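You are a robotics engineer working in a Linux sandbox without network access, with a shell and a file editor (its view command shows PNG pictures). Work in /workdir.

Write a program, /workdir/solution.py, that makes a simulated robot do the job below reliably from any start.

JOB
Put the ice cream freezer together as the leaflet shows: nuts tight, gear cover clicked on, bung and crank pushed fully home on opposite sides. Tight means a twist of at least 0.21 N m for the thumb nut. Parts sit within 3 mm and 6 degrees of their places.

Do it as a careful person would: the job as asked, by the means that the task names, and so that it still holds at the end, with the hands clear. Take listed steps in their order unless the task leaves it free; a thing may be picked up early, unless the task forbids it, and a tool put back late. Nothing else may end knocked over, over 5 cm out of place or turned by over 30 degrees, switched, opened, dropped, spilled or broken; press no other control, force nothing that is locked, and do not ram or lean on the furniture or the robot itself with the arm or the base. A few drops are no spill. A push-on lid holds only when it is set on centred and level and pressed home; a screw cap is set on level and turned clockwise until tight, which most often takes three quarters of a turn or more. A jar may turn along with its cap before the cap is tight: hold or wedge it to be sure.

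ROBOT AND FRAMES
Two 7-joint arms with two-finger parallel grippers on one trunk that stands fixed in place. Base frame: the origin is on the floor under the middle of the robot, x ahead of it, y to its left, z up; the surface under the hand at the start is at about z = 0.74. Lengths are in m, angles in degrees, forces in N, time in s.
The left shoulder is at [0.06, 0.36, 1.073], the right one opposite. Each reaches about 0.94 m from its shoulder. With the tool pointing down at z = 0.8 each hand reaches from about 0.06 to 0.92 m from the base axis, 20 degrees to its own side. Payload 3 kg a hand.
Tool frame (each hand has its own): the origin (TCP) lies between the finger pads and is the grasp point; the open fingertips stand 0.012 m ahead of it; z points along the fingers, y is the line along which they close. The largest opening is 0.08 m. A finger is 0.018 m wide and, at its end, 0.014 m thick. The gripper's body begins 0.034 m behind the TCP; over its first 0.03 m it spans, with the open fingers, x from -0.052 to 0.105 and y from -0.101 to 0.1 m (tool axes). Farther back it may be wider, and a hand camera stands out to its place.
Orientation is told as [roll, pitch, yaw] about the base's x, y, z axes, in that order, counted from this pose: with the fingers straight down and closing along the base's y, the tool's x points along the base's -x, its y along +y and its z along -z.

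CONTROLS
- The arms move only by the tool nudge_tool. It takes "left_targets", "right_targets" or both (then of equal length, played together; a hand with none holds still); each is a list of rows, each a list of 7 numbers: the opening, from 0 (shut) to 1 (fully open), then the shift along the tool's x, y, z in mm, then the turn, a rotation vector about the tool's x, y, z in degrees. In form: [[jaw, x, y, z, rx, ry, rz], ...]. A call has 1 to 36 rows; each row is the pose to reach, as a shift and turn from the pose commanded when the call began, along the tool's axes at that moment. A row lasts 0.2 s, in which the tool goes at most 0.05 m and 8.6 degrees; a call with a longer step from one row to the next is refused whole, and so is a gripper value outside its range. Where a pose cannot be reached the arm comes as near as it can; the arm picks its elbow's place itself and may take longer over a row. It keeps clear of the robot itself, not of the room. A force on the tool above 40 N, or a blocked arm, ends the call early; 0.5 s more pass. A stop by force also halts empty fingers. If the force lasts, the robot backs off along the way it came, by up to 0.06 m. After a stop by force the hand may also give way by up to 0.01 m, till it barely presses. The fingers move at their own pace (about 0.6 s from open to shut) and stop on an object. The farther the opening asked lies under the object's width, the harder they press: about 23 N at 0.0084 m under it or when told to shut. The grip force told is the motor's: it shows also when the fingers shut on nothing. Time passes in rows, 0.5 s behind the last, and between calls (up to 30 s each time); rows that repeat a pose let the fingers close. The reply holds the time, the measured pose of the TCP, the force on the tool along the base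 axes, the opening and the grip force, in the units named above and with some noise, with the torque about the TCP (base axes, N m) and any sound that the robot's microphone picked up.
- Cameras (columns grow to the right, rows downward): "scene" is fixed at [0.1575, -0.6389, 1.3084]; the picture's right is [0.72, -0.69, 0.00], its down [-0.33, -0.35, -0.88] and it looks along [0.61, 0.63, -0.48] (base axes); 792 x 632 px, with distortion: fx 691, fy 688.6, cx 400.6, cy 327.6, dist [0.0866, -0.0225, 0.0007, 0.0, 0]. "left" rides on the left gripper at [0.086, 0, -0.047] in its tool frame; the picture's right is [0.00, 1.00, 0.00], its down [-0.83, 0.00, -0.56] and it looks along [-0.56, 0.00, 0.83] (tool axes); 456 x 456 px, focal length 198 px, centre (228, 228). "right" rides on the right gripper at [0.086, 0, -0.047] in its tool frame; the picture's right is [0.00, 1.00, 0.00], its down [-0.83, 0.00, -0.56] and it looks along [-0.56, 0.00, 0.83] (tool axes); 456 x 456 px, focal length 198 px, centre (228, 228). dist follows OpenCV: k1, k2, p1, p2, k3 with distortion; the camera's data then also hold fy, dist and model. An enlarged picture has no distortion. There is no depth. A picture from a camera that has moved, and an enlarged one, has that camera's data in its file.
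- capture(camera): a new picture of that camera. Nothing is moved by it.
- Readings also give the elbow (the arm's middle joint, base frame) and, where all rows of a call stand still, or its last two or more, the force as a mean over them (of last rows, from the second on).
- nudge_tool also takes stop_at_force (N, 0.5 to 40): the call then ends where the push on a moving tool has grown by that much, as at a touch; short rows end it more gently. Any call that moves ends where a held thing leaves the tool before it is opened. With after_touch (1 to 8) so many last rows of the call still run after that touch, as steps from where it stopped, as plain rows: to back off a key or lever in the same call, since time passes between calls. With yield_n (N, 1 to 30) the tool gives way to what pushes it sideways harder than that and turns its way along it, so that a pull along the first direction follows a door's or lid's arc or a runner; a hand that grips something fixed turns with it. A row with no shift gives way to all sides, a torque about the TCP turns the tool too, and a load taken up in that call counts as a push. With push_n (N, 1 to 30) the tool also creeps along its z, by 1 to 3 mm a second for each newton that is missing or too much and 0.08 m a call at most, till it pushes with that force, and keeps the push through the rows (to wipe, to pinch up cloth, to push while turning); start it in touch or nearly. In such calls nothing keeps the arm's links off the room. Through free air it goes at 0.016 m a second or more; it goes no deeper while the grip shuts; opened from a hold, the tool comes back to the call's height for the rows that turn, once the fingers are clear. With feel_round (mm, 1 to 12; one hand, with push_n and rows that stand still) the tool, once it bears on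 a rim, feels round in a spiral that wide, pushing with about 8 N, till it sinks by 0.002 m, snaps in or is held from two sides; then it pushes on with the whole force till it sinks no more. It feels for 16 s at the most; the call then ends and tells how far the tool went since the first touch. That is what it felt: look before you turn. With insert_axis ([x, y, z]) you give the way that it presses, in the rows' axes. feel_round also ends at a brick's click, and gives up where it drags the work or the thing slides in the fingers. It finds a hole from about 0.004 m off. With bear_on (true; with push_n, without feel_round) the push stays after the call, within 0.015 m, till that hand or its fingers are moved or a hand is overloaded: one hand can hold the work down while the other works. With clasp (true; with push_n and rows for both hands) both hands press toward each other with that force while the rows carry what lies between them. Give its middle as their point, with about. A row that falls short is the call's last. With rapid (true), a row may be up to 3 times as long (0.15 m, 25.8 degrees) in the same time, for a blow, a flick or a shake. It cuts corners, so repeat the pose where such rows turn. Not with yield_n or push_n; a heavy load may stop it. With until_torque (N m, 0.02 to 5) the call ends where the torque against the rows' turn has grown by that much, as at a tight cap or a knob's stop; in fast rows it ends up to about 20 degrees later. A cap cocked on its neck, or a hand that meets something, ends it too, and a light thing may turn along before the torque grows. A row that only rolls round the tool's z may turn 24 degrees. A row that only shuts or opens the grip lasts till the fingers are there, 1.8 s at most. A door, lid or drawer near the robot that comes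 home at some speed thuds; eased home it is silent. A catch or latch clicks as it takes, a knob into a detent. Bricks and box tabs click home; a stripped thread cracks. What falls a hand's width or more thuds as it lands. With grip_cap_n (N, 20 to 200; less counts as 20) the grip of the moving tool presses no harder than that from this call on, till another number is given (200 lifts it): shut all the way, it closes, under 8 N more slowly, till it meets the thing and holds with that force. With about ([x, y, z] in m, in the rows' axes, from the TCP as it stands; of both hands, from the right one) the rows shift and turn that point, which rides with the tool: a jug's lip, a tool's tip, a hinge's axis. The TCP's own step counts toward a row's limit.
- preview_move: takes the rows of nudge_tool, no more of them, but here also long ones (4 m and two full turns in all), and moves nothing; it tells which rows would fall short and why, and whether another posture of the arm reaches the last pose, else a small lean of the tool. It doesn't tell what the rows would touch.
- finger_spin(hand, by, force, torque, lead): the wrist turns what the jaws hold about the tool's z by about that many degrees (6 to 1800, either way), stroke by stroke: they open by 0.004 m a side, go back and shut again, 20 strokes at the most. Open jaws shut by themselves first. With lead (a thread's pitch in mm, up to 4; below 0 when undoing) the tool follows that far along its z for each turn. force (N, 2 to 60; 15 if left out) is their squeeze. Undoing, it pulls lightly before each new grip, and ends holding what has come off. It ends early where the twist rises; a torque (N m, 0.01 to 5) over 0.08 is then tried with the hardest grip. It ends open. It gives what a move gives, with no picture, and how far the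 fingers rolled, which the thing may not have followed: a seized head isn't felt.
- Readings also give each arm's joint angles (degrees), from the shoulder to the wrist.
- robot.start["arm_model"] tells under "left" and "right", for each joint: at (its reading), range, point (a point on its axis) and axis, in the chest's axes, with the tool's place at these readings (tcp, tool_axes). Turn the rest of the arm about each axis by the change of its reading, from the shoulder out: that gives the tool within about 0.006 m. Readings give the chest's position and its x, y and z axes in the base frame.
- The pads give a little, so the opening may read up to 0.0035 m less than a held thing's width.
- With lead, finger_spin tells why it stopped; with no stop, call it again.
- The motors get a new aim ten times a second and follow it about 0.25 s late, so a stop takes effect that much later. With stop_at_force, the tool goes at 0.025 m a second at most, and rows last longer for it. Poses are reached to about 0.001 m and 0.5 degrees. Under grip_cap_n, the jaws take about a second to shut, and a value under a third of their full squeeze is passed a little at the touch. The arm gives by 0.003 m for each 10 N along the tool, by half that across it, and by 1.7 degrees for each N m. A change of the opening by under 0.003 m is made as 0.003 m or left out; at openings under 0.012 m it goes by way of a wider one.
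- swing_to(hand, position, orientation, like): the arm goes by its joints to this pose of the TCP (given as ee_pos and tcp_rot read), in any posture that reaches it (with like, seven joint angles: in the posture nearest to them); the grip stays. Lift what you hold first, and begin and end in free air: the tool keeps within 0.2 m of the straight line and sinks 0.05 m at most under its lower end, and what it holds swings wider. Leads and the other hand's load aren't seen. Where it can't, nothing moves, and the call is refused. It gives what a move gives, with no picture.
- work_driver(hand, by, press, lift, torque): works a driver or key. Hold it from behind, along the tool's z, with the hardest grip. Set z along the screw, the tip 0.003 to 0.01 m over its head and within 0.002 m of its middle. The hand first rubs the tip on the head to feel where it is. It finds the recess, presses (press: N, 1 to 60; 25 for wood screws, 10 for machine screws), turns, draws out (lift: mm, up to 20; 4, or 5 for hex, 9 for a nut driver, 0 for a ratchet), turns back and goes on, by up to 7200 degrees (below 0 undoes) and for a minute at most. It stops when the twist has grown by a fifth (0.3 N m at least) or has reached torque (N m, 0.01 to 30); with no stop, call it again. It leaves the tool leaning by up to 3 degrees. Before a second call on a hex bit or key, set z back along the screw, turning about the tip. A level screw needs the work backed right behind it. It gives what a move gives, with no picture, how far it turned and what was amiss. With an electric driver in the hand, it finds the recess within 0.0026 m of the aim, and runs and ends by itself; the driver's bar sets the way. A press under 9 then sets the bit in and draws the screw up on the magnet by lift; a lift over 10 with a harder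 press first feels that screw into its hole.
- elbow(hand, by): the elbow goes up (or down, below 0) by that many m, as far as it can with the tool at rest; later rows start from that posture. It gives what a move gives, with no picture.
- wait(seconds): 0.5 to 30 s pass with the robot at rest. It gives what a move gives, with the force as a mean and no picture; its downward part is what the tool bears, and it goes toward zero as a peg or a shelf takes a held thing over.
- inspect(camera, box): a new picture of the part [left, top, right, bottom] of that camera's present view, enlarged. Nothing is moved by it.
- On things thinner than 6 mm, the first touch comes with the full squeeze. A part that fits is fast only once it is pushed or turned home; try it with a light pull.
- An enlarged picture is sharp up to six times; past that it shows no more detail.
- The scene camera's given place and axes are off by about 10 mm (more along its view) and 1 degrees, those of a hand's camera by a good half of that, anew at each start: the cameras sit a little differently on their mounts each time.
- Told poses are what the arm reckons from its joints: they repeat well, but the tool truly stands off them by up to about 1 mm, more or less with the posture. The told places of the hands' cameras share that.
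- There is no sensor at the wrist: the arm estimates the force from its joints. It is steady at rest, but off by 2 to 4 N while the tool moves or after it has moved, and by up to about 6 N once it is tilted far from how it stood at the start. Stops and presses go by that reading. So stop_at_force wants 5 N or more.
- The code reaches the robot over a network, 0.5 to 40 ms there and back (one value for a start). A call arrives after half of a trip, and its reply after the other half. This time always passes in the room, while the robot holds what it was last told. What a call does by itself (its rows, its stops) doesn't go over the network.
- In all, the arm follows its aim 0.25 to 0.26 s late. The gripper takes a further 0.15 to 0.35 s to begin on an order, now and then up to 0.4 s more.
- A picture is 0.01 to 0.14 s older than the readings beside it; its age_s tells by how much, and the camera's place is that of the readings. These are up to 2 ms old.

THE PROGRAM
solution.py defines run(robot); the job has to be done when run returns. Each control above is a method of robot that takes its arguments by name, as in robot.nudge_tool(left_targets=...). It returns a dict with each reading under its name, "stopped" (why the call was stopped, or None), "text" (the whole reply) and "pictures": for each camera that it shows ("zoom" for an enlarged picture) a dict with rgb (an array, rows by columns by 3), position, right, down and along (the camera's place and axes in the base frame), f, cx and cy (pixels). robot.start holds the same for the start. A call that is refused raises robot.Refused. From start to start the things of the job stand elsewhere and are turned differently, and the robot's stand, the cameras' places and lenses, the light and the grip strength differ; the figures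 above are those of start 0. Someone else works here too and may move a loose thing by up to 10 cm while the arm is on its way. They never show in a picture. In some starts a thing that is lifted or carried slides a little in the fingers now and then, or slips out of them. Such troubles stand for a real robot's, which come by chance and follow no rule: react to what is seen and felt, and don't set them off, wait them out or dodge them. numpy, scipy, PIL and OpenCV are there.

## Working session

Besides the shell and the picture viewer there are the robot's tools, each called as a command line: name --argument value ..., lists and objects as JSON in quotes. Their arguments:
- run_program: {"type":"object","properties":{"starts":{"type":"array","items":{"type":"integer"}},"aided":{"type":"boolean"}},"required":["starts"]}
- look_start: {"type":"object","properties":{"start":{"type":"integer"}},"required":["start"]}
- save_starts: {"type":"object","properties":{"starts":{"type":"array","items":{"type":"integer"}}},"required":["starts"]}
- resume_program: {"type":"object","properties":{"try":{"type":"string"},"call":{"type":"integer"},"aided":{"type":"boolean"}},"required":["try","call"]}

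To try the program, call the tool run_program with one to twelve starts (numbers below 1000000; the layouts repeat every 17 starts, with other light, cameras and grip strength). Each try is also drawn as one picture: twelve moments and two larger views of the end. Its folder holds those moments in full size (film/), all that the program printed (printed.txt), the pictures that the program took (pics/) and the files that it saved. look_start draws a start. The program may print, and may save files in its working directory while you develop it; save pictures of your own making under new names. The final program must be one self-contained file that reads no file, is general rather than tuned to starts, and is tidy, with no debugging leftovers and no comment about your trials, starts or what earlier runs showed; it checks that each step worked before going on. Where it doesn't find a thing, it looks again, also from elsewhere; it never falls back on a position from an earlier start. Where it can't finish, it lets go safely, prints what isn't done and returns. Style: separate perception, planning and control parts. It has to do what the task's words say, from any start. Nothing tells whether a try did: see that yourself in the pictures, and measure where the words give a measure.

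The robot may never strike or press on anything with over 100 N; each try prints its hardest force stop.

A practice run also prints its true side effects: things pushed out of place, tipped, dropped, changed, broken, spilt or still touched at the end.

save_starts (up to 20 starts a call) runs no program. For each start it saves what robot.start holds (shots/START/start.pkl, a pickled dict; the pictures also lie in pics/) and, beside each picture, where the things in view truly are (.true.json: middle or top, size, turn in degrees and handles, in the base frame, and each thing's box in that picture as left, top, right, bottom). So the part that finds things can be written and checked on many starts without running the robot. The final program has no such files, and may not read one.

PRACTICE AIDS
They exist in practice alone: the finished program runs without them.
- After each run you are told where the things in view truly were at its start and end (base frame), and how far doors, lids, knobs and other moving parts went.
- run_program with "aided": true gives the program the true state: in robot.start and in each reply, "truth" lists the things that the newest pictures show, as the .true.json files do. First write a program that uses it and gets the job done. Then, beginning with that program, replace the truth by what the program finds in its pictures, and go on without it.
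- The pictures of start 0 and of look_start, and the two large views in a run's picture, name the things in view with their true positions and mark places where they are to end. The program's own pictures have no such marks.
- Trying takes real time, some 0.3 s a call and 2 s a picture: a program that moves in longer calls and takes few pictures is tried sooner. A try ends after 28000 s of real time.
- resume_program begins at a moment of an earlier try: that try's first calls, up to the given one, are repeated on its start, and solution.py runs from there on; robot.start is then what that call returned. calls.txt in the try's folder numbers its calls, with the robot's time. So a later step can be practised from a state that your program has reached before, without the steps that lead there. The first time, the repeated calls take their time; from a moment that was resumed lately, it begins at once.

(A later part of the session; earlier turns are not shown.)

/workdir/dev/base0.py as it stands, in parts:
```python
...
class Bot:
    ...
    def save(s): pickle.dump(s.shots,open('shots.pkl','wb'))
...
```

run_program --starts '[0]' --aided true

```text
start 0: the program ran to its end; ended at 76 s after 84 calls; force stops 0; side effects: none; picture: runs/004_start0/film.png
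truly, at the start (base frame, m): wooden freezer tub middle [0.77, 0.102, 0.839], turned -94.0 degrees; cream can middle [0.816, 0.296, 0.81], turned -102.0 degrees; dasher middle [0.861, 0.423, 0.841], turned -85.0 degrees; can lid middle [0.674, 0.299, 0.754], turned -87.0 degrees; gear frame middle [0.75, -0.122, 0.755], turned -95.0 degrees; drive gear middle [0.661, 0.439, 0.751], turned -73.0 degrees; freezer crank middle [0.599, -0.276, 0.752], turned -83.0 degrees; wooden bung middle [0.583, 0.291, 0.75], turned -81.0 degrees; gear cover middle [0.788, -0.272, 0.761], turned 33.0 degrees; thumb nut middle [0.577, 0.187, 0.747], turned 31.0 degrees; thumb nut middle [0.595, 0.122, 0.747], turned -29.0 degrees
truly, at the end (base frame, m): wooden freezer tub middle [0.773, 0.101, 0.84], turned -93.0 degrees; cream can middle [0.816, 0.296, 0.81], turned -102.0 degrees; dasher middle [0.861, 0.423, 0.841], turned -85.0 degrees; can lid middle [0.674, 0.299, 0.754], turned -87.0 degrees; gear frame middle [0.75, -0.122, 0.755], turned -95.0 degrees; drive gear middle [0.661, 0.439, 0.751], turned -73.0 degrees; freezer crank middle [0.599, -0.276, 0.752], turned -83.0 degrees; wooden bung middle [0.583, 0.291, 0.75], turned -81.0 degrees; gear cover middle [0.788, -0.272, 0.761], turned 33.0 degrees; thumb nut middle [0.577, 0.187, 0.747], turned 31.0 degrees; thumb nut middle [0.595, 0.122, 0.747], turned -29.0 degrees; dasher block middle [0.861, 0.423, 0.751], turned -85.0 degrees
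-0.1 -0.6] [-0.42 -0.09  0.14] None [-2.0, 0.6, -0.3] [-0.3, 22.5, 3.0, 118.1, 15.4, 55.3, 32.1]
go left [0.6026 0.299  0.9386] [0. 0. 0.] err [-0.3 -0.5  0.1] [ 0.3  0.1 -0.4] None [-2.1, -0.7, 0.0] [1.9, 10.0, 4.7, 127.0, -1.6, 43.2, 7.3]
go left [0.6281 0.3537 0.9386] [  0.   0. -50.] err [0.5 0.5 0. ] [-0.22 -0.05  0.2 ] None [0.2, -0.9, 0.1] [-6.4, 13.3, 7.1, 122.3, -2.0, 44.5, -47.8]
go left [0.671  0.2965 0.9518] [ 0. 20. 40.] err [-0.2  0.  -0.4] [ 0.2  -0.09  0.17] None [-0.9, -0.2, 0.8] [2.2, 26.8, -0.1, 97.4, 13.9, 71.3, 36.1]
go left [0.6346 0.439  0.8694] [0. 0. 0.] err [-0.2 -0.4  0.4] [-0.2 -0.3 -0.1] None [-1.1, -1.4, -0.1] [-6.5, 22.1, -1.3, 121.2, 1.3, 36.5, -8.9]
go left [0.644  0.4592 0.8694] [  0.   0. -50.] err [-0.  -0.3 -0.1] [0.19 0.55 0.  ] None [-1.5, -2.2, -0.3] [-15.8, 24.2, 6.3, 117.8, -4.6, 38.8, -56.4]
go left [0.673  0.4491 0.8713] [ 0. 20. 40.] err [ 0.2  0.5 -0.4] [-0.28 -0.1   0.  ] None [-2.0, 0.3, -0.1] [-6.9, 36.1, -4.8, 94.6, 13.7, 67.8, 21.5]
go left [0.6  0.4  1.05] [0. 0. 0.] err [ 0.2 -0.9 -0.3] [ 0.1 -0.2  0. ] None [-0.5, -0.2, 0.5] [-2.3, 0.1, -1.8, 121.7, -0.1, 57.9, -4.1]
go left [0.7784 0.423  1.0421] [0. 0. 0.] err [-0.2  0.2  0.6] [0.1 0.  0.1] None [-0.2, 0.6, 0.6] [-3.6, 33.3, -2.0, 75.0, 1.1, 71.7, -5.5]
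go left [0.8197 0.4945 1.0421] [  0.   0. -60.] err [-1.   0.2  0.4] [0.12 0.19 0.  ] None [-1.3, -0.5, 0.0] [-13.0, 48.6, 5.9, 49.5, -4.6, 82.3, -68.4]
go left [0.8711 0.423  1.0582] [ 0. 25.  0.] err [-47.4  62.9 -14.6] [-11.67 -19.88 -52.25] None [0.1, 1.3, 0.0] [-10.2, 58.1, 4.1, 31.6, -5.2, 93.0, -61.3]
go left [0.7334 0.296  1.0111] [0. 0. 0.] err [1.6 0.5 0.1] [ 0.  -0.3  0.5] None [-0.3, 0.6, -0.8] [4.8, 25.5, 0.6, 92.1, -0.4, 62.1, 6.1]
go left [0.7747 0.3675 1.0111] [  0.   0. -60.] err [-0.2 -0.8 -0.4] [-0.05  0.09 -0.3 ] None [-0.6, 0.1, -0.1] [-6.7, 33.3, 8.1, 80.1, -4.8, 67.1, -58.3]
go left [0.8261 0.296  1.0272] [ 0. 25.  0.] err [-26.8  35.5  -8.1] [ -6.59 -11.18 -29.74] None [0.3, 0.4, -0.6] [2.5, 61.0, 1.9, 28.4, -4.4, 103.4, -27.6]
go left [0.6874 0.102  1.0401] [0. 0. 0.] err [ 1.   0.7 -1. ] [ 0.  -0.1  0.1] None [-1.3, 0.4, 0.8] [23.2, 24.6, -1.1, 89.3, 0.4, 66.0, 22.1]
go left [0.7287 0.1735 1.0401] [  0.   0. -60.] err [-0.7 -1.1  0.6] [-0.05  0.09 -0.  ] None [-1.1, -0.8, -0.7] [11.1, 27.6, 5.8, 84.4, -2.9, 68.2, -42.8]
go left [0.7801 0.102  1.0562] [ 0. 25.  0.] err [-24.8  33.8  -8.1] [ -6.27 -11.19 -28.81] None [-1.0, 0.6, -0.4] [17.2, 59.1, 1.7, 27.6, -0.8, 106.5, -11.6]
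```

```bash
cd /workdir/dev; grep -n "^go\|keys\|times" ../runs/004_start0/printed.txt | cut -c1-200 | head -22; cat > mont.py <<'EOF'
import pickle, sys, numpy as np
from PIL import Image, ImageDraw
def mont(ims,out,cols=3,size=456,labels=None):
    rows=(len(ims)+cols-1)//cols
    W=Image.new('RGB',(size*cols,size*rows))
    for i,a in enumerate(ims):
        im=Image.fromarray(a) if isinstance(a,np.ndarray) else a
        k=size/max(im.size); im=im.resize((int(im.size[0]*k),int(im.size[1]*k)),Image.LANCZOS)
        if labels: ImageDraw.Draw(im).text((3,3),str(labels[i]),fill=(255,255,0))
        W.paste(im,(size*(i%cols),size*(i//cols)))
    W.save(out)
if __name__=='__main__':
    S=pickle.load(open(sys.argv[1],'rb'))
    idx=[int(x) for x in sys.argv[3].split(',')] if ',' in sys.argv[3] else range(*map(int,sys.argv[3].split(':')))
    idx=[i for i in idx if i<len(S)]
    mont([S[i]['pic']['rgb'] for i in idx],sys.argv[2],cols=int(sys.argv[4]) if len(sys.argv)>4 else 3,size=int(sys.argv[5]) if len(sys.argv)>5 else 456,labels=[f"{i} {S[i]['tag']}" for i in idx])
    print(len(S))
EOF
python3 mont.py ../runs/004_start0/shots.pkl ../pics/m1.png 0:15 4 380; python3 mont.py ../runs/004_start0/shots.pkl ../pics/m2.png 15:27 4 380;  python3 mont.py ../runs/004_start0/shots.pkl ../pics/m3.png 27:51 5 320
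```

```text
1:go right [ 0.6  -0.3   1.05] [0. 0. 0.] err [-0.5  0.  -0.6] [ 0.1 -0.1 -0.1] None [-2.4, -0.6, 1.5] [5.8, 0.4, 0.5, 121.5, 0.1, 58.0, 6.3]
2:dict_keys(['stopped', 'text', 'clock', 'left_ee_pos', 'left_tcp_rot', 'left_contact_force', 'left_wrist_torque', 'left_finger_gap', 'left_grip_force', 'left_joint angles', 'left_elbow', 'right_ee_po
23:go right [ 0.5614 -0.276   0.8869] [0. 0. 0.] err [-0.1 -0.7  0.7] [-0.  -0.1 -0.1] None [-2.4, -0.6, 3.2] [7.5, 10.5, 1.9, 135.9, -0.7, 33.5, 10.0]
24:dict_keys(['stopped', 'text', '3.00 times; it has an f, cx and cy of its own', 'truth', 'pictures']) 3.00 times; it has an f, cx and cy of its own
25:go right [ 0.5802 -0.3086  0.8869] [ 0.  0. 60.] err [-0.1  0.2 -0. ] [-0.26  0.15  0.5 ] None [-2.8, -0.5, 1.9] [-1.9, 12.7, 7.4, 132.8, -3.3, 34.8, -52.4]
26:go right [ 0.6073 -0.2829  0.8917] [  0.  20. -40.] err [0.2 0.  0.5] [ 0.06  0.21 -0.47] None [-0.6, -0.9, 0.5] [5.2, 22.3, -1.1, 114.4, 16.8, 59.2, 33.9]
27:go right [ 0.7504 -0.272   0.8959] [0. 0. 0.] err [0.1 0.2 0.1] [-0.   0.1  0.3] None [-3.0, 1.0, 1.1] [6.8, 36.9, 0.6, 91.3, -0.4, 51.8, 7.2]
28:go right [ 0.7692 -0.3046  0.8959] [ 0.  0. 60.] err [ 0.1 -0.7 -0.2] [-0.05 -0.09 -0.1 ] None [-1.7, -0.1, 0.8] [-4.0, 40.2, 10.6, 86.6, -8.5, 54.0, -50.8]
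29:go right [ 0.7963 -0.2789  0.9007] [  0.  20. -40.] err [0.  0.6 1.1] [ 0.08 -0.2  -0.17] None [-0.6, -1.7, 1.4] [2.8, 59.9, -0.1, 48.1, 13.6, 86.8, 40.2]
30:go right [ 0.6786 -0.122   0.9396] [0. 0. 0.] err [-0.9 -0.9 -0.4] [-0.3 -0.1  0.1] None [-2.4, -1.1, 1.8] [18.2, 27.6, 3.2, 100.1, -2.3, 52.4, 22.4]
31:go right [ 0.7143 -0.1838  0.9396] [ 0.  0. 60.] err [-0.   0.9 -0.3] [0.36 0.02 0.1 ] None [-1.8, -1.6, 1.3] [4.9, 30.8, 11.9, 95.5, -7.1, 54.4, -40.9]
32:go right [ 0.747  -0.1195  0.9528] [  0.  20. -40.] err [ 0.7 -0.  -0.4] [-0.14  0.12 -0.13] None [-1.9, -0.2, 0.7] [14.1, 48.9, 1.6, 60.9, 15.2, 82.2, 51.7]
33:go right [ 0.55 -0.35  1.1 ] [0. 0. 0.] err [ 0.2 -1.1 -0.6] [ 0.1 -0.1  0. ] None [-2.2, -0.2, 0.1] [5.5, -11.2, -4.3, 126.9, -0.8, 64.1, 1.6]
34:go left [0.5506 0.187  0.8654] [0. 0. 0.] err [-0.5  0.3  0.2] [ 0.1  0.1 -0. ] None [-0.1, 1.1, 0.0] [9.5, 15.2, 9.6, 133.5, -4.9, 31.7, 22.8]
35:go left [0.56   0.2072 0.8654] [  0.   0. -50.] err [-0.2 -0.5 -0.1] [-0.24 -0.33 -0.2 ] None [-1.4, -1.2, 0.5] [0.1, 15.9, 16.3, 133.2, -8.2, 31.4, -27.4]
36:go left [0.589  0.1971 0.8673] [ 0. 20. 40.] err [ 0.8  0.2 -0.3] [0.08 0.2  0.53] None [-1.7, 1.2, -1.5] [5.5, 24.2, 7.9, 116.5, 16.1, 52.9, 42.3]
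37:go left [0.5566 0.291  0.8684] [0. 0. 0.] err [0.1 0.2 0.8] [ 0.1  0.1 -0.4] None [-1.2, -1.7, -0.3] [2.1, 12.2, 5.6, 137.2, -2.6, 30.8, 9.3]
38:go left [0.566  0.3112 0.8684] [  0.   0. -50.] err [0.9 0.2 0. ] [ 0.22  0.05 -0.  ] None [-1.5, -2.5, 0.5] [-6.1, 13.5, 11.2, 135.7, -5.3, 31.3, -40.7]
39:go left [0.595  0.3011 0.8703] [ 0. 20. 40.] err [-0.7 -0.1 -0.6] [-0.42 -0.09  0.14] None [-2.0, 0.6, -0.3] [-0.3, 22.5, 3.0, 118.1, 15.4, 55.3, 32.1]
40:go left [0.6026 0.299  0.9386] [0. 0. 0.] err [-0.3 -0.5  0.1] [ 0.3  0.1 -0.4] None [-2.1, -0.7, 0.0] [1.9, 10.0, 4.7, 127.0, -1.6, 43.2, 7.3]
41:go left [0.6281 0.3537 0.9386] [  0.   0. -50.] err [0.5 0.5 0. ] [-0.22 -0.05  0.2 ] None [0.2, -0.9, 0.1] [-6.4, 13.3, 7.1, 122.3, -2.0, 44.5, -47.8]
42:go left [0.671  0.2965 0.9518] [ 0. 20. 40.] err [-0.2  0.  -0.4] [ 0.2  -0.09  0.17] None [-0.9, -0.2, 0.8] [2.2, 26.8, -0.1, 97.4, 13.9, 71.3, 36.1]
51
51
51
```

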